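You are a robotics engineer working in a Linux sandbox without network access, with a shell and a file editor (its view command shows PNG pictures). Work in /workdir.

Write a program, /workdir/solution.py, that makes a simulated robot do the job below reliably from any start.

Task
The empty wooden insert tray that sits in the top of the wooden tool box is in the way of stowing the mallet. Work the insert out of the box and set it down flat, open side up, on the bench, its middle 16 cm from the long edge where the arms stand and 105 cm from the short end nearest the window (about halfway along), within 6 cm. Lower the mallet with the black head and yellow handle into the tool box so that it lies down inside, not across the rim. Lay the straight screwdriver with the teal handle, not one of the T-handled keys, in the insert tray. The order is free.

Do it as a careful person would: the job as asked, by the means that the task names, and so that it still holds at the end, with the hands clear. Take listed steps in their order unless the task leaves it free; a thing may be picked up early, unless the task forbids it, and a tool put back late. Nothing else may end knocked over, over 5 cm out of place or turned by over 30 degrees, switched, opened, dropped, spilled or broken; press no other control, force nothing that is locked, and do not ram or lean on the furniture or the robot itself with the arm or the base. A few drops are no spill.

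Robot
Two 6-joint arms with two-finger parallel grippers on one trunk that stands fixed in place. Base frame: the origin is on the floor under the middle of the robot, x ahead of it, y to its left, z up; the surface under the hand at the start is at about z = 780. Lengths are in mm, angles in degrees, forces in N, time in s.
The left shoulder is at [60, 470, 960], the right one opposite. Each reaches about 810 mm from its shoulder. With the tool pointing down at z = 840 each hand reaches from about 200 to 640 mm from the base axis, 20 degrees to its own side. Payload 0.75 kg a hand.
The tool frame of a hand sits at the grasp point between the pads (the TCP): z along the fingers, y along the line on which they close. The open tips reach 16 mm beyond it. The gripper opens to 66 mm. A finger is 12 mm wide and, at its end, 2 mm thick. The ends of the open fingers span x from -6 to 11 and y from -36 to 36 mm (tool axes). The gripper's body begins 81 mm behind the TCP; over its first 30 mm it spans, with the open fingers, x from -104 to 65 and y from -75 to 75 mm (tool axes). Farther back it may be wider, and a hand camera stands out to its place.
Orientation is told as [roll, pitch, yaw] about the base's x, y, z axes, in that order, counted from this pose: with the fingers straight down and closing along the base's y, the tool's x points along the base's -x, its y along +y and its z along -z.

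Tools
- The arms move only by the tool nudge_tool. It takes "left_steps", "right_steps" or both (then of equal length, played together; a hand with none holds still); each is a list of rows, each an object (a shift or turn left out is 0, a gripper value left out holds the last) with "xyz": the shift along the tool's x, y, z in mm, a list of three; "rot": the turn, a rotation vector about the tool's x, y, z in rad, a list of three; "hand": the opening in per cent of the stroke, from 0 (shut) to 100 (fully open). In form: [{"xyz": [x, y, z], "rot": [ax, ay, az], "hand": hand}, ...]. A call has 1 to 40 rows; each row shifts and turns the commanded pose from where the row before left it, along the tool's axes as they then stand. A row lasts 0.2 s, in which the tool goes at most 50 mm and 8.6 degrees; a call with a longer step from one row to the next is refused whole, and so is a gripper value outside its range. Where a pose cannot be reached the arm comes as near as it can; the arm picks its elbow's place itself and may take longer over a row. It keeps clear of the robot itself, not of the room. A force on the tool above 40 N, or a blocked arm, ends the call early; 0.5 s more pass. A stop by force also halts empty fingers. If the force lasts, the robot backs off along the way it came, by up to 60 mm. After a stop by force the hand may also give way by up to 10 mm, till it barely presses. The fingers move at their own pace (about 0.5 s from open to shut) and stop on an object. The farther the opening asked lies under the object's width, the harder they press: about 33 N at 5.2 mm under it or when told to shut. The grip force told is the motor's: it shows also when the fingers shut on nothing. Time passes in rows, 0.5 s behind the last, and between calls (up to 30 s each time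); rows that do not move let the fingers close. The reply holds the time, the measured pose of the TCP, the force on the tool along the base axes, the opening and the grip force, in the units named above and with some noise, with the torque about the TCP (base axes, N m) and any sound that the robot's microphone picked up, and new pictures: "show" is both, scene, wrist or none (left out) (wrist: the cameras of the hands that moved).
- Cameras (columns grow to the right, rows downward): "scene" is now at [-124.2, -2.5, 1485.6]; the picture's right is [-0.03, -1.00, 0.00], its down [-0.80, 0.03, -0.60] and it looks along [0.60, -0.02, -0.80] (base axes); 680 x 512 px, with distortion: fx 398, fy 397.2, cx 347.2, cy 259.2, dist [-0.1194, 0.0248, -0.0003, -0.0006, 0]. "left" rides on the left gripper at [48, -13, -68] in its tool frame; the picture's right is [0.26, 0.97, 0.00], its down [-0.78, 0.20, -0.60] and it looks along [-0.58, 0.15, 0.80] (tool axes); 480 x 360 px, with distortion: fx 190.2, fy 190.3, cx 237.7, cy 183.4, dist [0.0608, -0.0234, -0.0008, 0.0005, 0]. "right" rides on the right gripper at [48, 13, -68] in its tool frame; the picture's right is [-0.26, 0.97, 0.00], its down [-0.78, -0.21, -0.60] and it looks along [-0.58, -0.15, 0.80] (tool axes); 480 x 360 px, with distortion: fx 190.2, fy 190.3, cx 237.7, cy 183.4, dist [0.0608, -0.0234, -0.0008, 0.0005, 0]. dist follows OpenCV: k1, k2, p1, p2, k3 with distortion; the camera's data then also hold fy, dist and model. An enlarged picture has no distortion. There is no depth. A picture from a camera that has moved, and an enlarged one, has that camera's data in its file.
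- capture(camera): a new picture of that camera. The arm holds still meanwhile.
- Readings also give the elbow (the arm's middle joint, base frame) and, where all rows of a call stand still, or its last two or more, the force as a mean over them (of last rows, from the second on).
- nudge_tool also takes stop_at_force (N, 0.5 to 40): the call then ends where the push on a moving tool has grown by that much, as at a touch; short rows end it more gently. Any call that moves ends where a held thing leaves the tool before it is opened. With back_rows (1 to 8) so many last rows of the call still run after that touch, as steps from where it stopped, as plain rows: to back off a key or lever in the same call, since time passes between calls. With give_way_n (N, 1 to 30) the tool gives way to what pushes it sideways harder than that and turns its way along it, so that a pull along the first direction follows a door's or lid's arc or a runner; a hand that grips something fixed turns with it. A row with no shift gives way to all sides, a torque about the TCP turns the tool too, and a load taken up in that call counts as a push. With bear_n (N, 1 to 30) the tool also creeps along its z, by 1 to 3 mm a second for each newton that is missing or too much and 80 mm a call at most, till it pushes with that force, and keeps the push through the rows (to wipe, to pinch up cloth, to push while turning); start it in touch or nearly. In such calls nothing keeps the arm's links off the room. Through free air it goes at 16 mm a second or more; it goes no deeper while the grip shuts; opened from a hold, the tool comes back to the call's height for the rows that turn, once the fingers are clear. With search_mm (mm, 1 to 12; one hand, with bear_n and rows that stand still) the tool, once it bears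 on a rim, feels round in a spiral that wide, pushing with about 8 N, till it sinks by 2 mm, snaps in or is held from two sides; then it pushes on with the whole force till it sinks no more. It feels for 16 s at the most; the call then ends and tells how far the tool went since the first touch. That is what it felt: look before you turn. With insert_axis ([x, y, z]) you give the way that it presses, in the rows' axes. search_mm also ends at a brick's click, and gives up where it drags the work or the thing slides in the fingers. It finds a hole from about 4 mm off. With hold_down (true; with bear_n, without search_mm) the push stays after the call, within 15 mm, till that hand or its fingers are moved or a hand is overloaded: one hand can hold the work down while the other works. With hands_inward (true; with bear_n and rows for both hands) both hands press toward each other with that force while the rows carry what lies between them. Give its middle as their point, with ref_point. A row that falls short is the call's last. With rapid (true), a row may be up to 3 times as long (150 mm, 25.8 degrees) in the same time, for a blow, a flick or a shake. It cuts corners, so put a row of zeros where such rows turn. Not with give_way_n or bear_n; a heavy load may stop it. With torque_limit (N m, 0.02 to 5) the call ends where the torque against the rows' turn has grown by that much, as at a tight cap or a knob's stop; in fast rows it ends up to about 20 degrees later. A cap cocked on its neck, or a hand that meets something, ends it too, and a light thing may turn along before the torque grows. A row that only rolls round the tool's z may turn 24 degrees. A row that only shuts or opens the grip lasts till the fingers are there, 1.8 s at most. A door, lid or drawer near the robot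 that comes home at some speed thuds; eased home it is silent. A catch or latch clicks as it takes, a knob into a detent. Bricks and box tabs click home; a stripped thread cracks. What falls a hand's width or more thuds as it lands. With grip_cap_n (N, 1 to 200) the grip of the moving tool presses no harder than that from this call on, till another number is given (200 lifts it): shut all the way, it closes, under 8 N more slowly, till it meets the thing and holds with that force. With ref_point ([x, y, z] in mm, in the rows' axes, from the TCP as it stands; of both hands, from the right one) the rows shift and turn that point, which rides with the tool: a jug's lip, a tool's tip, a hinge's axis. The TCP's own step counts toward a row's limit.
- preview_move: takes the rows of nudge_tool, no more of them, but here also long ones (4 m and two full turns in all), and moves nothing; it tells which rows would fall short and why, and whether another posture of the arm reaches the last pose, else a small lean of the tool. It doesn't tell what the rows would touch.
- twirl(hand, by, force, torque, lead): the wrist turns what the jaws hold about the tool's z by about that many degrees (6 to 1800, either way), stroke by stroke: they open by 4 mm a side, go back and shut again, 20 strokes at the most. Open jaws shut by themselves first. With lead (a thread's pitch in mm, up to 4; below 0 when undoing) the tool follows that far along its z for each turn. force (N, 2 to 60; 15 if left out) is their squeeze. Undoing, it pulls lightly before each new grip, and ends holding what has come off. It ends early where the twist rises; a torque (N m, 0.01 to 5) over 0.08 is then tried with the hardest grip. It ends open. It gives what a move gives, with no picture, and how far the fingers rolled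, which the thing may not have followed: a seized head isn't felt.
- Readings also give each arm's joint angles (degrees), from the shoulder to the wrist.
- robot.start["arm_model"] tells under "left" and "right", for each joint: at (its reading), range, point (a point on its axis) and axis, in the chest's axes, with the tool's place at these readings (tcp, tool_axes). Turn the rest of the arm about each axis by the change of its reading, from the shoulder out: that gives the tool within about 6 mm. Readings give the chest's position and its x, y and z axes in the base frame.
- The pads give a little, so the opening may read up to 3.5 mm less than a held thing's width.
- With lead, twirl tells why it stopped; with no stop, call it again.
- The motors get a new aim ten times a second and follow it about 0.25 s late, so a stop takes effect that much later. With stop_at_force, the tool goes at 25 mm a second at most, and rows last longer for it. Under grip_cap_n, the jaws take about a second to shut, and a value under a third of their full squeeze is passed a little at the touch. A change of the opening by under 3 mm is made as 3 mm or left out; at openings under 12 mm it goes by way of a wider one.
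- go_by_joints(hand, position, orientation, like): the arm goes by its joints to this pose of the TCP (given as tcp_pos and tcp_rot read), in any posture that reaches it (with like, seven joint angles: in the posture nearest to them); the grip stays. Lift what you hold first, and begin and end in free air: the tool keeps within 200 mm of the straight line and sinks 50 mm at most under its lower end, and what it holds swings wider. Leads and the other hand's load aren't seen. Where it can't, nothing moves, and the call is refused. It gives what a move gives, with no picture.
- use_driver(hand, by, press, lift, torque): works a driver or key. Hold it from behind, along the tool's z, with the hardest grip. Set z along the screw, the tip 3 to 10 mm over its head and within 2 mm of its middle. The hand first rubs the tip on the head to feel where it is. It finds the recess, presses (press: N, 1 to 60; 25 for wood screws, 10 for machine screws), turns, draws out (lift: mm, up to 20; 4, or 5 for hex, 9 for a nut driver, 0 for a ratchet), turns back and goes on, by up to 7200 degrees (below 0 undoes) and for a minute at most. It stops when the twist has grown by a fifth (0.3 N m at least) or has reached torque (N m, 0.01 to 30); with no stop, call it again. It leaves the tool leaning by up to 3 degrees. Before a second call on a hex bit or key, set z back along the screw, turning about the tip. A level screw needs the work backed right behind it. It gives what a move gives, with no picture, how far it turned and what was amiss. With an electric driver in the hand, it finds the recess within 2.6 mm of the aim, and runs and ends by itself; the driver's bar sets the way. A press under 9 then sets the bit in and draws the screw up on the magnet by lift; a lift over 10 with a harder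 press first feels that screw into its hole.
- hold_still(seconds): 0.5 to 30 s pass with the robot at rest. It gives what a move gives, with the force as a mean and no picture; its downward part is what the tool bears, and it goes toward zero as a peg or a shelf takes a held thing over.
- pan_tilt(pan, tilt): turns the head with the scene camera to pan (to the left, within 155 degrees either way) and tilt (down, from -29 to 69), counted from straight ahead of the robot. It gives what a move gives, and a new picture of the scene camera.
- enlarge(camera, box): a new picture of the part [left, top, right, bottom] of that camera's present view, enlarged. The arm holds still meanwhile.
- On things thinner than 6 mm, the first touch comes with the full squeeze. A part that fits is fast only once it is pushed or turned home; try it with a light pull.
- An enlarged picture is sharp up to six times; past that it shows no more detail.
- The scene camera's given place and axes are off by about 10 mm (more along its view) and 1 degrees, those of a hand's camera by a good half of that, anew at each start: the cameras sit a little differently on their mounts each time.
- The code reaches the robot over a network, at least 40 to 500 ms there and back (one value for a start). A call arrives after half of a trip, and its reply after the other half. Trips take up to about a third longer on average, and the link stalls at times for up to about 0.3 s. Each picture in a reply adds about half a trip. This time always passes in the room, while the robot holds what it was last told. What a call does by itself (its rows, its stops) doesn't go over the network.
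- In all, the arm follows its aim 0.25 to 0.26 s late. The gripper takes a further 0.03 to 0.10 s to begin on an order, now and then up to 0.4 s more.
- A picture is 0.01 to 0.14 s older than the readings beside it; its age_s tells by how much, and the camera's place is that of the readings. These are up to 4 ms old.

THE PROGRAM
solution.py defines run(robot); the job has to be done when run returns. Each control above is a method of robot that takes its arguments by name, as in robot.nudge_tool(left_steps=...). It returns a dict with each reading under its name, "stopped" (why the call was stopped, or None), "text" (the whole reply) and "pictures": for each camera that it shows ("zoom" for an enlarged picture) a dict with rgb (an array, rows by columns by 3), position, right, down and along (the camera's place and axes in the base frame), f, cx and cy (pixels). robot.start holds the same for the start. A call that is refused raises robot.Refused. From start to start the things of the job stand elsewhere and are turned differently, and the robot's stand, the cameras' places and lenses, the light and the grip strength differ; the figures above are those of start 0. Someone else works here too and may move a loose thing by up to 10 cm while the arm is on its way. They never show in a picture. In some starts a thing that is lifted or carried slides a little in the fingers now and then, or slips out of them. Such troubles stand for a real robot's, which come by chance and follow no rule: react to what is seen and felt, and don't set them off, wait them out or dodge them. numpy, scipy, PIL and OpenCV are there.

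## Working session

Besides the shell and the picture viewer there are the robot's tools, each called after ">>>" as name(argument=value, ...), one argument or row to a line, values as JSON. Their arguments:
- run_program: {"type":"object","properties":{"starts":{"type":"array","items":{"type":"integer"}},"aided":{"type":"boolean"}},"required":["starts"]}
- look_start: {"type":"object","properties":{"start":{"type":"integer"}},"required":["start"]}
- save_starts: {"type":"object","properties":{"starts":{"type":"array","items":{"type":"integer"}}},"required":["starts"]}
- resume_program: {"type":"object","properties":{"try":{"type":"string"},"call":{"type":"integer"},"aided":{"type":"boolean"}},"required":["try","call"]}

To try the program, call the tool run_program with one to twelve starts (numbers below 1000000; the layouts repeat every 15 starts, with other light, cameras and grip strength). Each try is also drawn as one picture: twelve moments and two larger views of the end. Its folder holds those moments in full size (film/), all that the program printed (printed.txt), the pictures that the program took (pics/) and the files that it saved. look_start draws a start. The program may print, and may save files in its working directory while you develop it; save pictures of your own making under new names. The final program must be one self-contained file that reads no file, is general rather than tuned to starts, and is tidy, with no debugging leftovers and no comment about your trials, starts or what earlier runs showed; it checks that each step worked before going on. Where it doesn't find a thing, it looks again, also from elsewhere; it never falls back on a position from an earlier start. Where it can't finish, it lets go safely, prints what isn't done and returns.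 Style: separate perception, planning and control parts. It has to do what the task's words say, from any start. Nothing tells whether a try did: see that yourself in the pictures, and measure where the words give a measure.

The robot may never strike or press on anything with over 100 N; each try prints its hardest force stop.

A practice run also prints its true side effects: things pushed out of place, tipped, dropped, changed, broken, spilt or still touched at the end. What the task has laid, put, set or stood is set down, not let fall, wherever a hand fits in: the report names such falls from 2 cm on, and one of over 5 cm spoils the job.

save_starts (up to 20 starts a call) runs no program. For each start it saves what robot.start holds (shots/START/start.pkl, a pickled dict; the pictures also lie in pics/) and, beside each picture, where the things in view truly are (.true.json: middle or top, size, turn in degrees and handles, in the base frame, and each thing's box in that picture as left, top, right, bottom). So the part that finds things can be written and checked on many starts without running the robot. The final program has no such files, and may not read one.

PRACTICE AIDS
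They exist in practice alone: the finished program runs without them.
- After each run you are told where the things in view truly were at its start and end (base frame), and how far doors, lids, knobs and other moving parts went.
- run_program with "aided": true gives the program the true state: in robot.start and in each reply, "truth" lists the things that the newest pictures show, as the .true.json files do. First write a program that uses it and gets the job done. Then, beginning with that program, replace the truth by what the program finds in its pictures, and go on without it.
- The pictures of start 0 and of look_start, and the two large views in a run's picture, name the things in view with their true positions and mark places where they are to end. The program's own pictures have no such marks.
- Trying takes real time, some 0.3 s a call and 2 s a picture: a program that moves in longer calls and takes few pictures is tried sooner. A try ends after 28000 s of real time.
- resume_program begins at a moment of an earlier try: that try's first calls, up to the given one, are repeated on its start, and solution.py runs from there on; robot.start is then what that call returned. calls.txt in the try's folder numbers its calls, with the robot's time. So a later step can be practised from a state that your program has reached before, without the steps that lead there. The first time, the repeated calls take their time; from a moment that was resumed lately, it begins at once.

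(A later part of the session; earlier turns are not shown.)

```bash
cd /workdir && wc -l src/*.py && cat src/00_head.py src/10_geometry.py src/20_things.py src/25_robot_shape.py
```

```text
   17 src/00_head.py
  171 src/10_geometry.py
   90 src/20_things.py
   99 src/25_robot_shape.py
  167 src/30_camera.py
  119 src/32_cases.py
  155 src/34_tools.py
  194 src/36_observer.py
  138 src/50_kinematics.py
  237 src/60_grasps.py
  106 src/70_control.py
  275 src/80_job.py
 1768 total
"""Clears the insert tray out of the tool box, stows the mallet in the box and lays the screwdriver in the tray.

The file goes from models of the things and the robot over perception, planning and control to the job itself.
Lengths are in mm and angles in degrees; poses are in the base frame unless told otherwise.
"""

import copy
import itertools
from dataclasses import dataclass, replace
from functools import cached_property

import cv2
import numpy as np
from scipy.sparse.csgraph import dijkstra
from scipy.spatial.transform import Rotation


# ----------------------------------------------------------------------------
# Geometry
# ----------------------------------------------------------------------------

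UP = np.array([0.0, 0.0, 1.0])
TOOL_DOWN = np.diag([-1.0, 1.0, -1.0])


def unit(v):
    v = np.asarray(v, float)
    return v / np.linalg.norm(v, axis=-1, keepdims=True)


def turn(axis, degrees):
    """Rotation matrix about an axis."""
    return Rotation.from_rotvec(unit(axis) * np.radians(degrees)).as_matrix()


def heading(v):
    """Direction of a vector seen from above, in degrees."""
    return float(np.degrees(np.arctan2(v[1], v[0])))


def direction(degrees):
    return np.array([np.cos(np.radians(degrees)), np.sin(np.radians(degrees)), 0.0])


def wrap(degrees, period=360.0):
    return (degrees + period / 2) % period - period / 2


class Pose:
    """A rigid placement: position p and rotation matrix R."""

    def __init__(self, p=(0, 0, 0), R=None):
        self.p = np.array(p, float)
        self.R = np.eye(3) if R is None else np.array(R, float)

    @staticmethod
    def flat(x, y, z, yaw):
        return Pose((x, y, z), turn(UP, yaw))

    @staticmethod
    def small(six):
        """From a shift in mm and a rotation vector in degrees."""
        return Pose(six[:3], Rotation.from_rotvec(np.radians(six[3:6])).as_matrix())

    def __matmul__(self, other):
        return Pose(self.R @ other.p + self.p, self.R @ other.R)

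    def __repr__(self):
        rpy = Rotation.from_matrix(self.R).as_euler("xyz", degrees=True)
        return f"{np.round(self.p, 1).tolist()} {np.round(rpy, 1).tolist()}"

    def six(self):
        return np.r_[self.p, Rotation.from_matrix(self.R).as_rotvec(degrees=True)]

    def inverse(self):
        return Pose(-self.R.T @ self.p, self.R.T)

    def apply(self, points):
        return np.asarray(points, float) @ self.R.T + self.p

    def local(self, points):
        return (np.asarray(points, float) - self.p) @ self.R

    def shifted(self, shift):
        return Pose(self.p + shift, self.R)

    def nudged(self, six):
        """Shifted and turned about its own origin, along the outer axes."""
        step = Pose.small(six)
        return Pose(self.p + step.p, step.R @ self.R)

    def toward(self, other, share):
        spin = Rotation.from_matrix(self.R.T @ other.R).as_rotvec()
        return Pose(self.p + share * (other.p - self.p), self.R @ Rotation.from_rotvec(share * spin).as_matrix())

    def gap(self, other):
        """Distance in mm and angle in degrees to another pose."""
        cosine = np.clip((np.trace(self.R.T @ other.R) - 1) / 2, -1, 1)
        return float(np.linalg.norm(other.p - self.p)), float(np.degrees(np.arccos(cosine)))

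    @property
    def yaw(self):
        return heading(self.R[:, 0])

    @property
    def tilt(self):
        return float(np.degrees(np.arccos(np.clip(self.R[2, 2], -1, 1))))


class Block:
    """A cuboid between two corners given in a frame."""

    def __init__(self, low, high, frame=None):
        self.low, self.high = np.minimum(low, high).astype(float), np.maximum(low, high).astype(float)
        self.frame = frame or Pose()

    def placed(self, pose):
        return Block(self.low, self.high, pose @ self.frame)

    def grown(self, margin):
        return Block(self.low - margin, self.high + margin, self.frame)

    def distance(self, points):
        """Signed distance of points from the surface."""
        q = self.frame.local(points)
        d = np.maximum(self.low - q, q - self.high)
        return np.linalg.norm(np.maximum(d, 0), axis=-1) + np.minimum(d.max(axis=-1), 0)

    def entry(self, eye, rays):
        """How many times its length each ray from the eye goes before it meets the block."""
        origin, rays = self.frame.local(eye), rays @ self.frame.R
        rays = np.where(np.abs(rays) < 1e-9, 1e-9, rays)
        a, b = (self.low - origin) / rays, (self.high - origin) / rays
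        near, far = np.minimum(a, b), np.maximum(a, b)
        enter = np.maximum(np.maximum(near[..., 0], near[..., 1]), near[..., 2])
        leave = np.minimum(np.minimum(far[..., 0], far[..., 1]), far[..., 2])
        return np.where((enter < leave) & (leave > 0), enter, np.inf)

    def skin(self, step):
        """Points spread over the surface."""
        axes = [np.linspace(a, b, int(np.ceil((b - a) / step)) + 1) for a, b in zip(self.low, self.high)]
        grid = np.stack(np.meshgrid(*axes, indexing="ij"), -1).reshape(-1, 3)
        outer = (np.isclose(grid, self.low) | np.isclose(grid, self.high)).any(axis=1)
        return self.frame.apply(grid[outer])


def bar(a, b, radius):
    """A block of square section from point a to point b."""
    along = unit(b - a)
    side = unit(np.cross(UP if abs(along[2]) < 0.99 else [1.0, 0, 0], along))
    frame = Pose(a, np.column_stack([along, side, np.cross(along, side)]))
    return Block((0, -radius, -radius), (np.linalg.norm(b - a), radius, radius), frame)


def placed(blocks, pose):
    return [block.placed(pose) for block in blocks]


def first_entry(blocks, eye, rays):
    out = np.full(rays.shape[:-1], np.inf)
    for block in blocks:
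        out = np.minimum(out, block.entry(eye, rays))
    return out


def outline(half_x, half_y, z):
    """The four sides of a level rectangle, as pairs of points."""
    c = [(half_x, half_y, z), (-half_x, half_y, z), (-half_x, -half_y, z), (half_x, -half_y, z)]
    return [(c[i], c[(i + 1) % 4]) for i in range(4)]


def uprights(half_x, half_y, low, high):
    return [((sx * half_x, sy * half_y, low), (sx * half_x, sy * half_y, high)) for sx in (-1, 1) for sy in (-1, 1)]


def open_case(half_x, half_y, height, wall, floor):
    """Floor and four walls of an open case that stands on its frame's origin."""
    blocks = [Block((-half_x, -half_y, 0), (half_x, half_y, floor))]
    for s in (-1, 1):
        blocks.append(Block((s * half_x, -half_y, 0), (s * (half_x - wall), half_y, height)))
        blocks.append(Block((-half_x, s * half_y, 0), (half_x, s * (half_y - wall), height)))
    return blocks


def skin(blocks, step):
    return np.concatenate([block.skin(step) for block in blocks])


# ----------------------------------------------------------------------------
# What the things look like (mm, each in its own frame)
# ----------------------------------------------------------------------------

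BENCH_Z = 780.0
BENCH_SIZE, BENCH_SLAB = (1200.0, 2100.0), 42.0
BENCH_EDGES = [edge for z in (0.0, -BENCH_SLAB) for edge in outline(BENCH_SIZE[0] / 2, BENCH_SIZE[1] / 2, z)]
GOAL_FROM_EDGE, GOAL_FROM_END, GOAL_TOLERANCE = 160.0, 1050.0, 60.0

BOX_HALF, BOX_HEIGHT, BOX_WALL, BOX_FLOOR = (125.0, 200.0), 178.0, 11.0, 10.0
BOX_INNER = (BOX_HALF[0] - BOX_WALL, BOX_HALF[1] - BOX_WALL)
LEDGE_TOP, LEDGE_SIZE = 148.0, 10.0
BOX_BLOCKS = open_case(*BOX_HALF, BOX_HEIGHT, BOX_WALL, BOX_FLOOR) + [
    Block((s * BOX_INNER[0], -BOX_INNER[1], LEDGE_TOP - LEDGE_SIZE), (s * (BOX_INNER[0] - LEDGE_SIZE), BOX_INNER[1], LEDGE_TOP))
    for s in (-1, 1)]
BOX_INSIDE_EDGES = outline(*BOX_INNER, BOX_FLOOR) + [
    ((s * x, -BOX_INNER[1], z), (s * x, BOX_INNER[1], z)) for s in (-1, 1)
    for x, z in ((BOX_INNER[0], LEDGE_TOP), (BOX_INNER[0] - LEDGE_SIZE, LEDGE_TOP - LEDGE_SIZE))]
BOX_EDGES = (outline(*BOX_HALF, BOX_HEIGHT) + outline(*BOX_INNER, BOX_HEIGHT) + outline(*BOX_HALF, 0.0)
             + uprights(*BOX_HALF, 0.0, BOX_HEIGHT) + BOX_INSIDE_EDGES)

TRAY_HALF, TRAY_HEIGHT, TRAY_WALL = (112.0, 98.0), 28.0, 6.0
TRAY_INNER = (TRAY_HALF[0] - TRAY_WALL, TRAY_HALF[1] - TRAY_WALL)
TRAY_BLOCKS = open_case(*TRAY_HALF, TRAY_HEIGHT, TRAY_WALL, TRAY_WALL)
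TRAY_EDGES = (outline(*TRAY_HALF, TRAY_HEIGHT) + outline(*TRAY_INNER, TRAY_HEIGHT)
              + outline(*TRAY_INNER, TRAY_WALL) + outline(*TRAY_HALF, 0.0))

# Mallet: origin in the middle of the head, x along the handle. Handle parts are (from, to, radius).
HEAD_RADIUS, HEAD_HALF = 29.0, 50.5
SHAFT, GRIP, CAP = (29.0, 188.0, 11.5), (188.0, 273.0, 15.5), (273.0, 290.0, 14.0)
MALLET_DROOP = 3.0
MALLET_BLOCKS = [Block((-HEAD_RADIUS, -HEAD_HALF, -12), (HEAD_RADIUS, HEAD_HALF, 12), Pose(R=turn([0, 1, 0], a)))
                 for a in (0, 45, 90, 135)] + [Block((a, -r, -r), (b, r, r)) for a, b, r in (SHAFT, GRIP, CAP)]

# Screwdriver: origin in the middle of the handle, x toward the tip.
HANDLE, BLADE = (-35.0, 35.0, 9.0), (35.0, 120.0, 2.3)
DRIVER_BLOCKS = [Block((a, -r, -r), (b, r, r)) for a, b, r in (HANDLE, BLADE)]


def lying_mallet(x, y, yaw, floor=BENCH_Z):
    return Pose((x, y, floor + HEAD_RADIUS), turn(UP, yaw) @ turn([0, 1, 0], MALLET_DROOP))


def lying_driver(x, y, yaw, floor=BENCH_Z):
    return Pose.flat(x, y, floor + HANDLE[2], yaw)


SHAPES = {"box": BOX_BLOCKS, "tray": TRAY_BLOCKS, "mallet": MALLET_BLOCKS, "screwdriver": DRIVER_BLOCKS}
TOOL_ENDS = {"mallet": [(0, -HEAD_HALF, 0), (0, HEAD_HALF, 0), (-HEAD_RADIUS, 0, 0), (CAP[1], 0, 0)],
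             "screwdriver": [(HANDLE[0], 0, 0), (BLADE[1], 0, 0)]}


class Scene:
    """Where the things are, as far as known."""

    def __init__(self):
        self.poses = {}
        self.bench = None

    def blocks(self, *left_out):
        return [block for name, pose in self.poses.items() if name not in left_out for block in placed(SHAPES[name], pose)]

    def holds(self, case, points, slack=0.0):
        """Whether all the points lie over the inside of the box or the tray."""
        inner = np.array(BOX_INNER if case == "box" else TRAY_INNER)
        return case in self.poses and bool((np.abs(self.poses[case].local(points)[..., :2]) < inner + slack).all())

    def floor_under(self, point):
        """The height of the topmost floor at a place."""
        if self.holds("tray", point):
            return self.poses["tray"].p[2] + TRAY_WALL
        return BENCH_Z + BOX_FLOOR * self.holds("box", point)

    def lies_in(self, name, case):
        """Whether a tool lies wholly inside the box or the tray, below its rim."""
        if name not in self.poses or case not in self.poses:
            return False
        ends = self.poses[name].apply(TOOL_ENDS[name])
        heights = self.poses[case].local(ends)[:, 2]
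        return self.holds(case, ends, 8.0) and 0 < heights.min() and heights.max() < (BOX_HEIGHT if case == "box" else TRAY_HEIGHT)

    @property
    def tray_seated(self):
        return "tray" in self.poses and self.holds("box", self.poses["tray"].p)

    @property
    def tray_goal(self):
        return self.bench.apply((GOAL_FROM_EDGE, GOAL_FROM_END, 0.0))


# ----------------------------------------------------------------------------
# What the robot looks like (its hand in the tool frame, its stand in the base frame)
# ----------------------------------------------------------------------------

SIDES = ("left", "right")
TIP, STROKE = 17.0, 66.0
PALM_BLOCKS = [Block((-28, -75, -116), (26, 75, -81)), Block((-104, -26, -140), (-28, 26, -84)),
               Block((42, -24, -88), (65, 24, -67)), Block((-36, -36, -215), (36, 36, -116))]
STAND_BLOCKS = [Block((-200, -640, 700), (182, 640, 838))] + [
    Block((-30, s * 385, 838), (145, s * 555, 985)) for s in (-1, 1)]


def finger_blocks(opening):
    steps = ((TIP, 2, -4, 10, 7), (2, -14, -8, 15, 14), (-14, -32, -11, 20, 23), (-32, -81, -18, 30, 42))
    return [Block((x0, s * opening / 2, z0), (x1, s * (opening / 2 + thick), z1))
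            for s in (-1, 1) for z0, z1, x0, x1, thick in steps]


def fingertips(opening):
    return np.array([(x, s * (opening / 2 + 1), TIP) for x in (-3, 9) for s in (-1, 1)])


def finger_edges(side, opening):
    """The fingers' outline as the camera on that hand sees it."""
    near, y, end = (-1 if side == "left" else 1), opening / 2 + 1.2, 20.7
    edges = [((8.2, near * (y - 2.5), end), (13.2, near * (y + 8.7), -5)), ((8.2, -near * y, end), (14, -near * y, -5))]
    for s in (-1, 1):
        edges += [((8.2, s * y, end), (-2.8, s * y, end)), ((-2.8, s * y, end), (-10, s * y, -20))]
    return edges


def read_pose(reply, side):
    angles = Rotation.from_euler("xyz", reply[side + "_tcp_rot"], degrees=True)
    return Pose(reply[side + "_tcp_pos"], angles.as_matrix() @ TOOL_DOWN)


class ArmModel:
    """One arm's links, and how far its hand and its camera lie from where the readings put them."""

    SAG = 10.0

    def __init__(self, start, side):
        self.side = side
        model = start["arm_model"][side]
        points = np.array(model["point"]) + start["chest position"]
        self.shoulder, elbow, wrist = points[1], points[3], points[5]
        self.upper, self.fore = np.linalg.norm(elbow - self.shoulder), np.linalg.norm(wrist - elbow)
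        self.hand = np.linalg.norm(np.array(model["tcp"]) + start["chest position"] - wrist)
        self.sense = np.sign(model["axis"][0][2])
        self.limits = np.array(model["range"])[[0, 1, 3, 4, 5, 6]]
        self.crook = np.radians(model["at"][3]) - np.arccos(unit(elbow - self.shoulder) @ unit(wrist - elbow))
        self.offset, self.twist = np.zeros(3), np.eye(3)
        self.camera = read_pose(start, side).inverse() @ told_pose(start["pictures"][side])

    def tool(self, reply):
        read = read_pose(reply, self.side)
        return Pose(read.p + self.offset, read.R @ self.twist)

    def opening(self, reply):
        return reply[self.side + "_gripper_width"]

    def as_read(self, tool):
        return Pose(tool.p - self.offset, tool.R @ self.twist.T)

    def correct(self, reply, tool):
        """Takes note that the tool truly had this pose at those readings."""
        read = read_pose(reply, self.side)
        self.offset, self.twist = tool.p - read.p, read.R.T @ tool.R

    def fingers(self, reply):
        return placed(finger_blocks(self.opening(reply)), self.tool(reply))

    def links(self, reply):
        tool, elbow = self.tool(reply), np.array(reply[self.side + "_elbow"])
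        wrist = tool.apply((0, 0, -self.hand))
        return placed(PALM_BLOCKS, tool) + [bar(self.shoulder, elbow, 60), Block(elbow - 75, elbow + 75),
                                            bar(elbow, wrist, 28), bar(wrist + 0.4 * (elbow - wrist), wrist, 42)]

    def posture(self, track):
        """Elbows, wrists, spare reach (mm) and spare joint travel (degrees) along a track, with the elbow up."""
        turns = track.R @ self.twist.T
        d = track.p - self.offset + self.SAG * UP - self.hand * turns[:, :, 2] - self.shoulder
        span = np.linalg.norm(d, axis=1)
        longest = self.upper + self.fore
        spare = np.minimum(longest - span, np.hypot(d[:, 0], d[:, 1]) - 150)
        s = np.clip(span, 100, longest - 0.01)
        way = np.arctan2(d[:, 1], d[:, 0])
        lean = np.arccos(d[:, 2] / span) - np.arccos((self.upper ** 2 + s ** 2 - self.fore ** 2) / (2 * self.upper * s))
        bend = np.arccos((s ** 2 - self.upper ** 2 - self.fore ** 2) / (2 * self.upper * self.fore))
        elbows = self.shoulder + self.upper * np.c_[np.sin(lean) * np.cos(way), np.sin(lean) * np.sin(way), np.cos(lean)]
        M = Rotation.from_euler("ZY", np.c_[way, lean + bend]).as_matrix().transpose(0, 2, 1) @ turns
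        joints = np.degrees(np.c_[self.sense * way, lean - self.crook, bend + self.crook,
                                  self.sense * np.unwrap(np.arctan2(M[:, 1, 2], M[:, 0, 2])),
                                  np.arccos(np.clip(M[:, 2, 2], -1, 1)),
                                  self.sense * np.unwrap(np.arctan2(M[:, 2, 1], -M[:, 2, 0]))])
        travel = np.minimum(joints - self.limits[:, 0], self.limits[:, 1] - joints).min(axis=1)
        return elbows, track.p - self.hand * track.R[:, :, 2], spare, np.minimum(travel, joints[:, 4] - 12)
```

```bash
cd /workdir && cat src/70_control.py src/80_job.py dev/debug.py dev/build.sh
```

```text
# ----------------------------------------------------------------------------
# Control
# ----------------------------------------------------------------------------

class Setback(Exception):
    """A step did not work out."""


class Link:
    """The robot, with the last reply that held readings."""

    def __init__(self, robot):
        self.robot, self.reply = robot, robot.start

    def call(self, control, **arguments):
        try:
            reply = getattr(self.robot, control)(**arguments)
        except self.robot.Refused as refusal:
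            raise Setback(f"{control} was refused: {refusal}") from refusal
        if "left_tcp_pos" in reply:
            self.reply = reply
        return reply


class Arm:
    """Moves one arm to true tool poses. Its soft joints trail the aim, so the aim is given a lead."""

    MAX_ROWS = 40
    BRISK, CAREFUL, FEELING = (36.0, 8.0), (20.0, 6.0), (5.0, 1.5)
    TOUCH = 12.0

    def __init__(self, link, model):
        self.link, self.model, self.side = link, model, model.side
        self.aim = read_pose(link.reply, self.side)
        self.lead = Pose()

    @property
    def tool(self):
        return self.model.tool(self.link.reply)

    @property
    def opening(self):
        return self.model.opening(self.link.reply)

    def led(self, read):
        return Pose(read.p + self.lead.p, self.lead.R @ read.R)

    def nudge(self, rows, **options):
        return self.link.call("nudge_tool", **{self.side + "_steps": rows}, **options)

    def pause(self, show):
        """Holds still for a moment; returns the readings and the pictures asked for."""
        return self.nudge([{}], show=show)

    def steer(self, poses, pace, **options):
        """Moves through the poses; returns why the robot stopped on the way, or None."""
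        corners = [self.aim] + [self.led(self.model.as_read(pose)) for pose in poses]
        aims = [aim for leg in zip(corners, corners[1:]) for aim in Track(leg, *pace).poses()]
        for first in range(0, len(aims) - 1, self.MAX_ROWS):
            part = aims[first:first + self.MAX_ROWS + 1]
            steps = [(a.inverse() @ b).six() for a, b in zip(part, part[1:])]
            rows = [{"xyz": step[:3].tolist(), "rot": np.radians(step[3:]).tolist()} for step in steps]
            stopped = self.nudge(rows, **options)["stopped"]
            expected = self.led(read_pose(self.link.reply, self.side))
            self.aim = min(Track(part, 1.0, 0.5).poses(), key=lambda aim: sum(aim.gap(expected))) if stopped else part[-1]
            distance, angle = self.aim.gap(expected)
            if distance > 40 or angle > 10:
                self.aim = expected
                return stopped or "the arm fell short"
            if stopped:
                return stopped
        return None

    def learn_lead(self):
        read = read_pose(self.link.reply, self.side)
        self.lead = Pose(self.aim.p - read.p, self.aim.R @ read.R.T)

    def move(self, poses, pace=CAREFUL, within=None):
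        """Moves through free air and, if asked, corrects till the tool is within so many mm of the last pose."""
        for _ in range(4):
            stopped = self.steer(poses, pace)
            if stopped:
                raise Setback(f"the {self.side} arm stopped: {stopped}")
            self.learn_lead()
            distance, angle = self.tool.gap(poses[-1])
            if within is None or (distance < within and angle < within / 2):
                return
            poses = poses[-1:]

    def feel(self, target, beyond=0.0):
        """Goes straight to a pose, and on down by beyond, till something bears; returns how far it stayed short.

        Friction in the joints can feel like a touch, so only a stop that comes twice at one place counts.
        """
        way, short = unit(target.p - self.tool.p), np.inf
        for _ in range(8):
            stopped = self.steer([target.shifted(-beyond * UP)], self.FEELING, stop_at_force=self.TOUCH)
            before, short = short, (target.p - self.tool.p) @ way
            if not stopped or short < 3.0 or before - short < 2.0:
                break
        return short

    def set_jaws(self, opening):
        self.nudge([{"hand": float(np.clip(100 * opening / STROKE, 0, 100))}, {}])


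# ----------------------------------------------------------------------------
# The job
# ----------------------------------------------------------------------------

HEAD_VIEWS = ((0, 50), (-25, 50), (25, 50))
GRIP_WIDTHS = {"tray": (2.5, 11.0), "mallet": (14.0, 29.0), "screwdriver": (11.0, 22.0)}
PRESS_DOWN = {"tray": 0.0, "mallet": 0.0, "screwdriver": 4.0}
MAY_REST_HIGH = {"tray": 12.0, "mallet": 30.0, "screwdriver": 12.0}
CONTAINERS = {"mallet": "box", "screwdriver": "tray"}
MAX_ROUNDS = 14


class Job:
    def __init__(self, robot):
        self.link, self.scene = Link(robot), Scene()
        self.start = robot.start
        models = {side: ArmModel(robot.start, side) for side in SIDES}
        self.observer = Observer(models, self.scene)
        self.planners = {side: Planner(model, self.scene) for side, model in models.items()}
        self.arms = {side: Arm(self.link, model) for side, model in models.items()}

    # Looking

    def head_view(self, pan, tilt):
        return self.observer.view(self.link.call("pan_tilt", pan=pan, tilt=tilt), "scene")

    def enlarge(self, view, point, radius):
        """An enlarged view of what lies around a point in the head's latest view."""
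        half = view.size / 2 / np.clip(view.size[1] * view.pose.local(point)[2] / (2 * radius * view.focal[1]), 1, 5)
        middle = np.clip(view.project(point), half, view.size - half)
        reply = self.link.call("enlarge", camera="scene", box=np.r_[middle - half, middle + half].round().astype(int).tolist())
        return self.observer.enlarged(view, reply["pictures"]["zoom"])

    def glance(self, arm, held=()):
        """Views from the head and from an arm's hand, with the box's pose and that hand's error checked by them."""
        reply = arm.pause(show="both")
        head = self.observer.view(reply, "scene")
        if self.observer.locate("box", [head], held):
            self.observer.calibrate_hand(arm.side, reply, held=held)
        return [head, self.observer.view(reply, arm.side)]

    def survey(self):
        """Calibrates the cameras and finds the bench and the box."""
        for side, arm in self.arms.items():
            arm.move([self.parking(arm)], Arm.BRISK)
            replies = []
            for opening in (STROKE / 2, STROKE):
                arm.set_jaws(opening)
                replies.append(arm.pause(show="wrist"))
            self.observer.calibrate_mount(side, replies)
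        if not any(self.observer.calibrate(self.link.call("pan_tilt", pan=pan, tilt=tilt), self.start) for pan, tilt in HEAD_VIEWS):
            raise Setback("the tool box is nowhere to be seen")
        views = [self.observer.view(self.link.reply, "scene")]
        for pan in (-35, 35):
            views.append(self.head_view(pan, 44))
            self.scene.bench = find_bench(views, self.scene.blocks())
            if self.scene.bench:
                return
        raise Setback("the bench's edges are nowhere to be seen")

    def find_from_head(self, name, view):
        views = [view]
        if name == "screwdriver":
            views += [self.enlarge(view, handle.p, 135) for handle in self.observer.teal_handles(views)[0][:3]]
        return self.observer.locate(name, views)

    def search(self, name, head):
        """Looks for a thing with the hands' cameras, first where the head's view does not reach."""
        points = np.array([(x, y, BENCH_Z + 20) for x in range(220, 820, 30) for y in range(-600, 600, 30)], float)
        shoulders = [arm.model.shoulder for arm in self.arms.values()]
        points = points[np.min([np.linalg.norm(points - shoulder, axis=1) for shoulder in shoulders], axis=0) < 740]
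        hints = [self.scene.poses[name].p] if name in self.scene.poses else []
        if name == "screwdriver":
            hints += [handle.p for handle in self.observer.teal_handles([head])[0][:1]]
        unseen = points[~head.shows(points, self.scene.blocks(name)) & (BOX_BLOCKS[0].placed(self.scene.poses["box"]).distance(points) > 15)]
        points = np.concatenate([points[::4], unseen] + [hint + np.random.default_rng(0).normal(0, (40, 40, 0), (80, 3)) for hint in hints])
        for _ in range(5):
            options = [(*self.planners[side].viewpoint(self.observer.view(self.start, side), points), side) for side in SIDES]
            tool, _, side = max(options, key=lambda option: option[1])
            if tool is None:
                break
            arm = self.arms[side]
            self.park(but=arm)
            arm.set_jaws(STROKE)
            self.travel(arm, tool)
            views = self.glance(arm)
            if self.observer.locate(name, views[1:]):
                return True
            points = points[~views[1].shows(points, self.scene.blocks(name), 15)]
        return False

    def take_stock(self):
        """Brings all poses up to date, with the arms out of the way; returns the things that could not be found."""
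        self.park()
        view = self.head_view(*HEAD_VIEWS[0])
        missing = [name for name in SHAPES if not self.find_from_head(name, view)]
        if self.scene.lies_in("mallet", "box") and "mallet" in missing:
            missing.remove("mallet")
        for name in missing[:]:
            if self.search(name, view):
                missing.remove(name)
            elif name != "box":
                self.scene.poses.pop(name, None)
        return missing

    # Moving

    @staticmethod
    def parking(arm):
        return leaning_tool(arm.model.shoulder + (240, 50 * np.sign(arm.model.shoulder[1]), 190), 180)

    def park(self, but=None):
        for arm in self.arms.values():
            if arm is not but and arm.tool.gap(self.parking(arm))[0] > 50:
                self.travel(arm, self.parking(arm))

    def travel(self, arm, goal, name=None, held=None, within=None):
        route = self.planners[arm.side].route(arm.tool, goal, arm.opening, name, held)
        if route is None:
            raise Setback(f"the {arm.side} arm has no clear way")
        arm.move(route[1:], Arm.CAREFUL if held else Arm.BRISK, within)

    def choose(self, name, picks, places):
        """The arm and the grip that serve best, or None."""
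        options = [(*planner.best_pick(name, picks, places), side) for side, planner in self.planners.items()]
        pick, _, side = min(options, key=lambda option: option[1])
        return pick and (self.arms[side], pick)

    def approach(self, arm, name, pick, picks, places):
        """Brings the hand before a thing and follows it until it is seen to lie where the grip expects it."""
        self.park(but=arm)
        arm.set_jaws(STROKE)
        for _ in range(4):
            self.travel(arm, pick.ready, within=8.0)
            before = self.scene.poses[name]
            if not self.observer.locate(name, self.glance(arm)):
                raise Setback(f"the {name} is not where it was")
            distance, angle = before.gap(self.scene.poses[name])
            if distance < 15 and angle < 8:
                return replace(pick, tool=self.scene.poses[name] @ before.inverse() @ pick.tool)
            pick, _ = self.planners[arm.side].best_pick(name, picks, places, near=arm.tool)
            if pick is None:
                break
        raise Setback(f"the {name} has moved")

    def grips(self, arm, name):
        least, most = GRIP_WIDTHS[name]
        return least < arm.opening < most

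    def grasp(self, arm, name, pick):
        arm.set_jaws(pick.opening)
        arm.move([backed(pick.tool, 32.0)], within=3.5)
        short = arm.feel(pick.tool, PRESS_DOWN[name])
        if short < 9:
            arm.set_jaws(0)
            if self.grips(arm, name):
                return
            arm.set_jaws(pick.opening)
        arm.move([pick.ready])
        raise Setback(f"the fingers missed the {name}")

    def release(self, arm, name, away):
        arm.set_jaws(GRIP_WIDTHS[name][1] + 16)
        arm.move(away)

    def check_hold(self, arm, name, held):
        """Looks at what the hand holds and at where it is to go; returns its pose in the tool frame."""
        if not self.grips(arm, name):
            raise Setback(f"the {name} has slipped out")
        load = placed(SHAPES[name], arm.tool @ held)
        views = self.glance(arm, [block.grown(4) for block in load])
        if name == "screwdriver":
            self.observer.locate("tray", views, load)
        return self.observer.held_pose(name, views, arm.tool, held) or held

    def set_down(self, arm, name, held, place):
        """Lowers a held thing from above its place and lets go if it has come to rest there; tells whether it has."""
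        above, rest = place.above @ held.inverse(), place.rest @ held.inverse()
        arm.move([above], within=4.0)
        close = rest.toward(above, 40.0 / rest.gap(above)[0])
        clear = close.gap(above)[0] < 30 or arm.feel(close) < 20
        if clear:
            arm.move([close], within=4.0)
        if not clear or arm.feel(rest, 7.0) > MAY_REST_HIGH[name]:
            arm.move([above])
            return False
        if not self.grips(arm, name):
            raise Setback(f"the {name} has slipped out")
        self.scene.poses[name] = place.rest
        self.release(arm, name, [above])
        return True

    def deliver(self, arm, name, held, places):
        planner = self.planners[arm.side]
        for _ in range(6):
            held = self.check_hold(arm, name, held)
            place, _ = planner.best_place(name, held, places, near=arm.tool)
            if place is None:
                break
            above = place.above @ held.inverse()
            distance, angle = arm.tool.gap(above)
            if distance > 25 or angle > 12:
                self.travel(arm, above, name, held, within=8.0)
            elif self.set_down(arm, name, held, place):
                return
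        raise Setback(f"the {name} could not be set down in its place")

    def transfer(self, name, picks, places):
        """Takes a thing to one of the places; tells whether there was a plan for that."""
        choice = self.choose(name, picks, places)
        if choice is None:
            return False
        arm = choice[0]
        pick = self.approach(arm, name, choice[1], picks, places)
        self.grasp(arm, name, pick)
        arm.move([pick.carried], within=8.0)
        self.deliver(arm, name, pick.held, places)
        self.observer.locate(name, self.glance(arm))
        return True

    def slide_tray(self):
        """Draws the seated tray along its ledges till a finger fits behind it; tells whether there was a plan for that."""
        choice = self.choose("tray", tray_pulls, None)
        if choice is None:
            return False
        arm = choice[0]
        pick = self.approach(arm, "tray", choice[1], tray_pulls, None)
        self.grasp(arm, "tray", pick)
        slid = arm.tool.shifted(tray_slide(self.scene))
        arm.feel(slid)
        self.scene.poses["tray"] = self.scene.poses["tray"].shifted(tray_slide(self.scene))
        self.release(arm, "tray", [backed(arm.tool, pick.distance)])
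        return True

    # Deciding

    def undone(self):
        """What is still to do, by the thing that it concerns."""
        poses, left = self.scene.poses, {}
        if "tray" not in poses or poses["tray"].gap(Pose(self.scene.tray_goal))[0] > GOAL_TOLERANCE - 12:
            left["tray"] = "the insert tray is not in its place on the bench"
        if not self.scene.lies_in("mallet", "box"):
            left["mallet"] = "the mallet does not lie in the tool box"
        if not self.scene.lies_in("screwdriver", "tray"):
            left["screwdriver"] = "the screwdriver does not lie in the tray"
        return left

    def attend_to(self, name):
        """Does the next step for a thing; tells whether there is one that can be done now."""
        if name not in self.scene.poses:
            return False
        if name == "tray":
            stuck = self.scene.tray_seated and np.linalg.norm(tray_slide(self.scene)) > 15
            return (stuck and self.slide_tray()) or self.transfer(name, tray_picks, tray_places)
        if name == "mallet":
            return not self.scene.tray_seated and (self.transfer(name, mallet_picks, mallet_places)
                                                   or self.transfer(name, far_mallet_picks, mallet_rests))
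        return "tray" in self.scene.poses and self.transfer(name, driver_picks, driver_places)

    def work(self):
        self.survey()
        for _ in range(MAX_ROUNDS):
            try:
                self.take_stock()
                if not any(self.attend_to(name) for name in self.undone()):
                    break
            except Setback as setback:
                print(f"Trying again: {setback}.")
        self.park()
        return list(self.undone().values())


def run(robot):
    left = Job(robot).work()
    print("Not done: " + "; ".join(left) + "." if left else "Done.")


# ---- development only
import pickle, time as _time, functools, traceback
np.set_printoptions(precision=1, suppress=True, linewidth=200)
_LOG = []
_TRUTH = {}
def _desc(tool):
    z = tool.R[:, 2]
    return f"{tool.p} x{heading(tool.R[:,0]):.0f} t{np.degrees(np.arccos(np.clip(-z[2],-1,1))):.0f}>{heading(-z):.0f}"
def _true(name):
    t = _TRUTH.get({'box': 'wooden tool box', 'tray': 'tool tray', 'mallet': 'rubber mallet', 'screwdriver': 'teal screwdriver'}[name])
    if not t: return None
    c = np.array(t['centre'], float)
    if name == 'box': return c - (7, 0, 89), t['yaw'] + 90, t['tilt']
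    if name == 'tray': return c - (0, 0, 14), t['yaw'] + 90, t['tilt']
    if name == 'mallet': return c + direction(t['yaw']) * 130.5, t['yaw'] + 180, t['tilt']
    return c - direction(t['yaw']) * 42.5, t['yaw'], t['tilt']
def _err(name, pose):
    t = _true(name)
    return '' if t is None else f" ERR {pose.p - t[0]} {wrap(pose.yaw - t[1]):.1f} truetilt {t[2]}"
def _wrap(cls, name, after):
    f = getattr(cls, name)
    @functools.wraps(f)
    def g(self, *a, **k):
        t0 = _time.process_time(); r = f(self, *a, **k); dt = _time.process_time() - t0
        m = after(self, r, *a, **k)
        if m: print(f"[{len(_LOG)}] {m}" + (f" ({dt:.0f}s)" if dt > 2 else ''))
        return r
    setattr(cls, name, g)
def _call(self, r, control, **k):
    _LOG.append((control, k, r))
    for t in r.get('truth', []) or []:
        if 'centre' in t: _TRUTH[t['name']] = t
    if r.get('stopped'): return 'STOP ' + r['stopped'][:110]
_wrap(Link, 'call', _call)
def _armstate(a, t): 
    return f"{a.side[0]} {_desc(t)} off {a.tool.p - t.p} {a.tool.gap(t)[1]:.1f} lead {a.lead.p} F {np.round(a.link.reply[a.side + '_force'])} w {a.opening}"
_wrap(Arm, 'move', lambda s, r, poses, *a, **k: f"move{len(poses)} " + _armstate(s, poses[-1]))
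_wrap(Arm, 'feel', lambda s, r, t, *a, **k: f"feel {r:.1f} " + _armstate(s, t))
_wrap(Arm, 'set_jaws', lambda s, r, o: f"jaws {o} -> {s.opening}" if o == 0 else None)
_wrap(Observer, 'locate', lambda s, r, name, v, *a: f"locate {name} {r} " + (f"{s.scene.poses[name].p} {s.scene.poses[name].yaw:.1f}" + _err(name, s.scene.poses[name]) if name in s.scene.poses else '') if name != 'box' or not r or len(_LOG) < 18 else None)
_wrap(Observer, 'calibrate_hand', lambda s, r, side, *a, **k: f"hand {side[0]} {r} {s.models[side].offset} {Pose(R=s.models[side].twist).six()[3:]}")
_wrap(Observer, 'calibrate', lambda s, r, *a: f"calibrate {r} {s.head_error.six()}")
_wrap(Observer, 'held_pose', lambda s, r, name, v, tool, held: f"held {name} " + ('None' if r is None else f"{(held.inverse() @ r).six()} tilt {(tool @ r).tilt:.1f}" + _err(name, tool @ r)))
_wrap(Planner, 'best_pick', lambda s, r, name, picks, *a, **k: f"pick {s.model.side[0]} {picks.__name__} {r[1]:.2f} {_desc(r[0].tool)}" if r[0] else None)
_wrap(Planner, 'viewpoint', lambda s, r, *a: f"viewpoint {s.model.side[0]} {r[1]:.0f}")
_wrap(Job, 'survey', lambda s, r: f"bench {s.scene.bench} goal {s.scene.tray_goal}")
_VIEWS = []
def _snap(self, name):
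    f = getattr(Observer, name)
    def g(self, thing, views, *a):
        _VIEWS.append((len(_LOG), name, thing, [dict(rgb=v.rgb, pose=(v.pose.p, v.pose.R), focal=v.focal, centre=v.centre, dist=v.dist, screens=[(b.low, b.high, b.frame.p, b.frame.R) for b in v.screens]) for v in views],
                       {k: (p.p, p.R) for k, p in self.scene.poses.items()}, [(x.p, x.R) if isinstance(x, Pose) else [(b.low, b.high, b.frame.p, b.frame.R) for b in x] for x in a], {k: _true(k) for k in SHAPES}))
        return f(self, thing, views, *a)
    setattr(Observer, name, g)
_snap(None, 'locate'); _snap(None, 'held_pose')
_run = run
def run(robot):
    _LOG.clear(); _VIEWS.clear(); _TRUTH.clear()
    try: _run(robot)
    except Exception: traceback.print_exc(file=__import__('sys').stdout)
    finally: pickle.dump(dict(start=robot.start, log=_LOG, views=_VIEWS), open('log.pkl', 'wb'))
cd /workdir; if [ "$1" = final ]; then cat src/*.py > solution.py; else cat src/*.py dev/debug.py > solution.py; fi; python -c "import solution"
```

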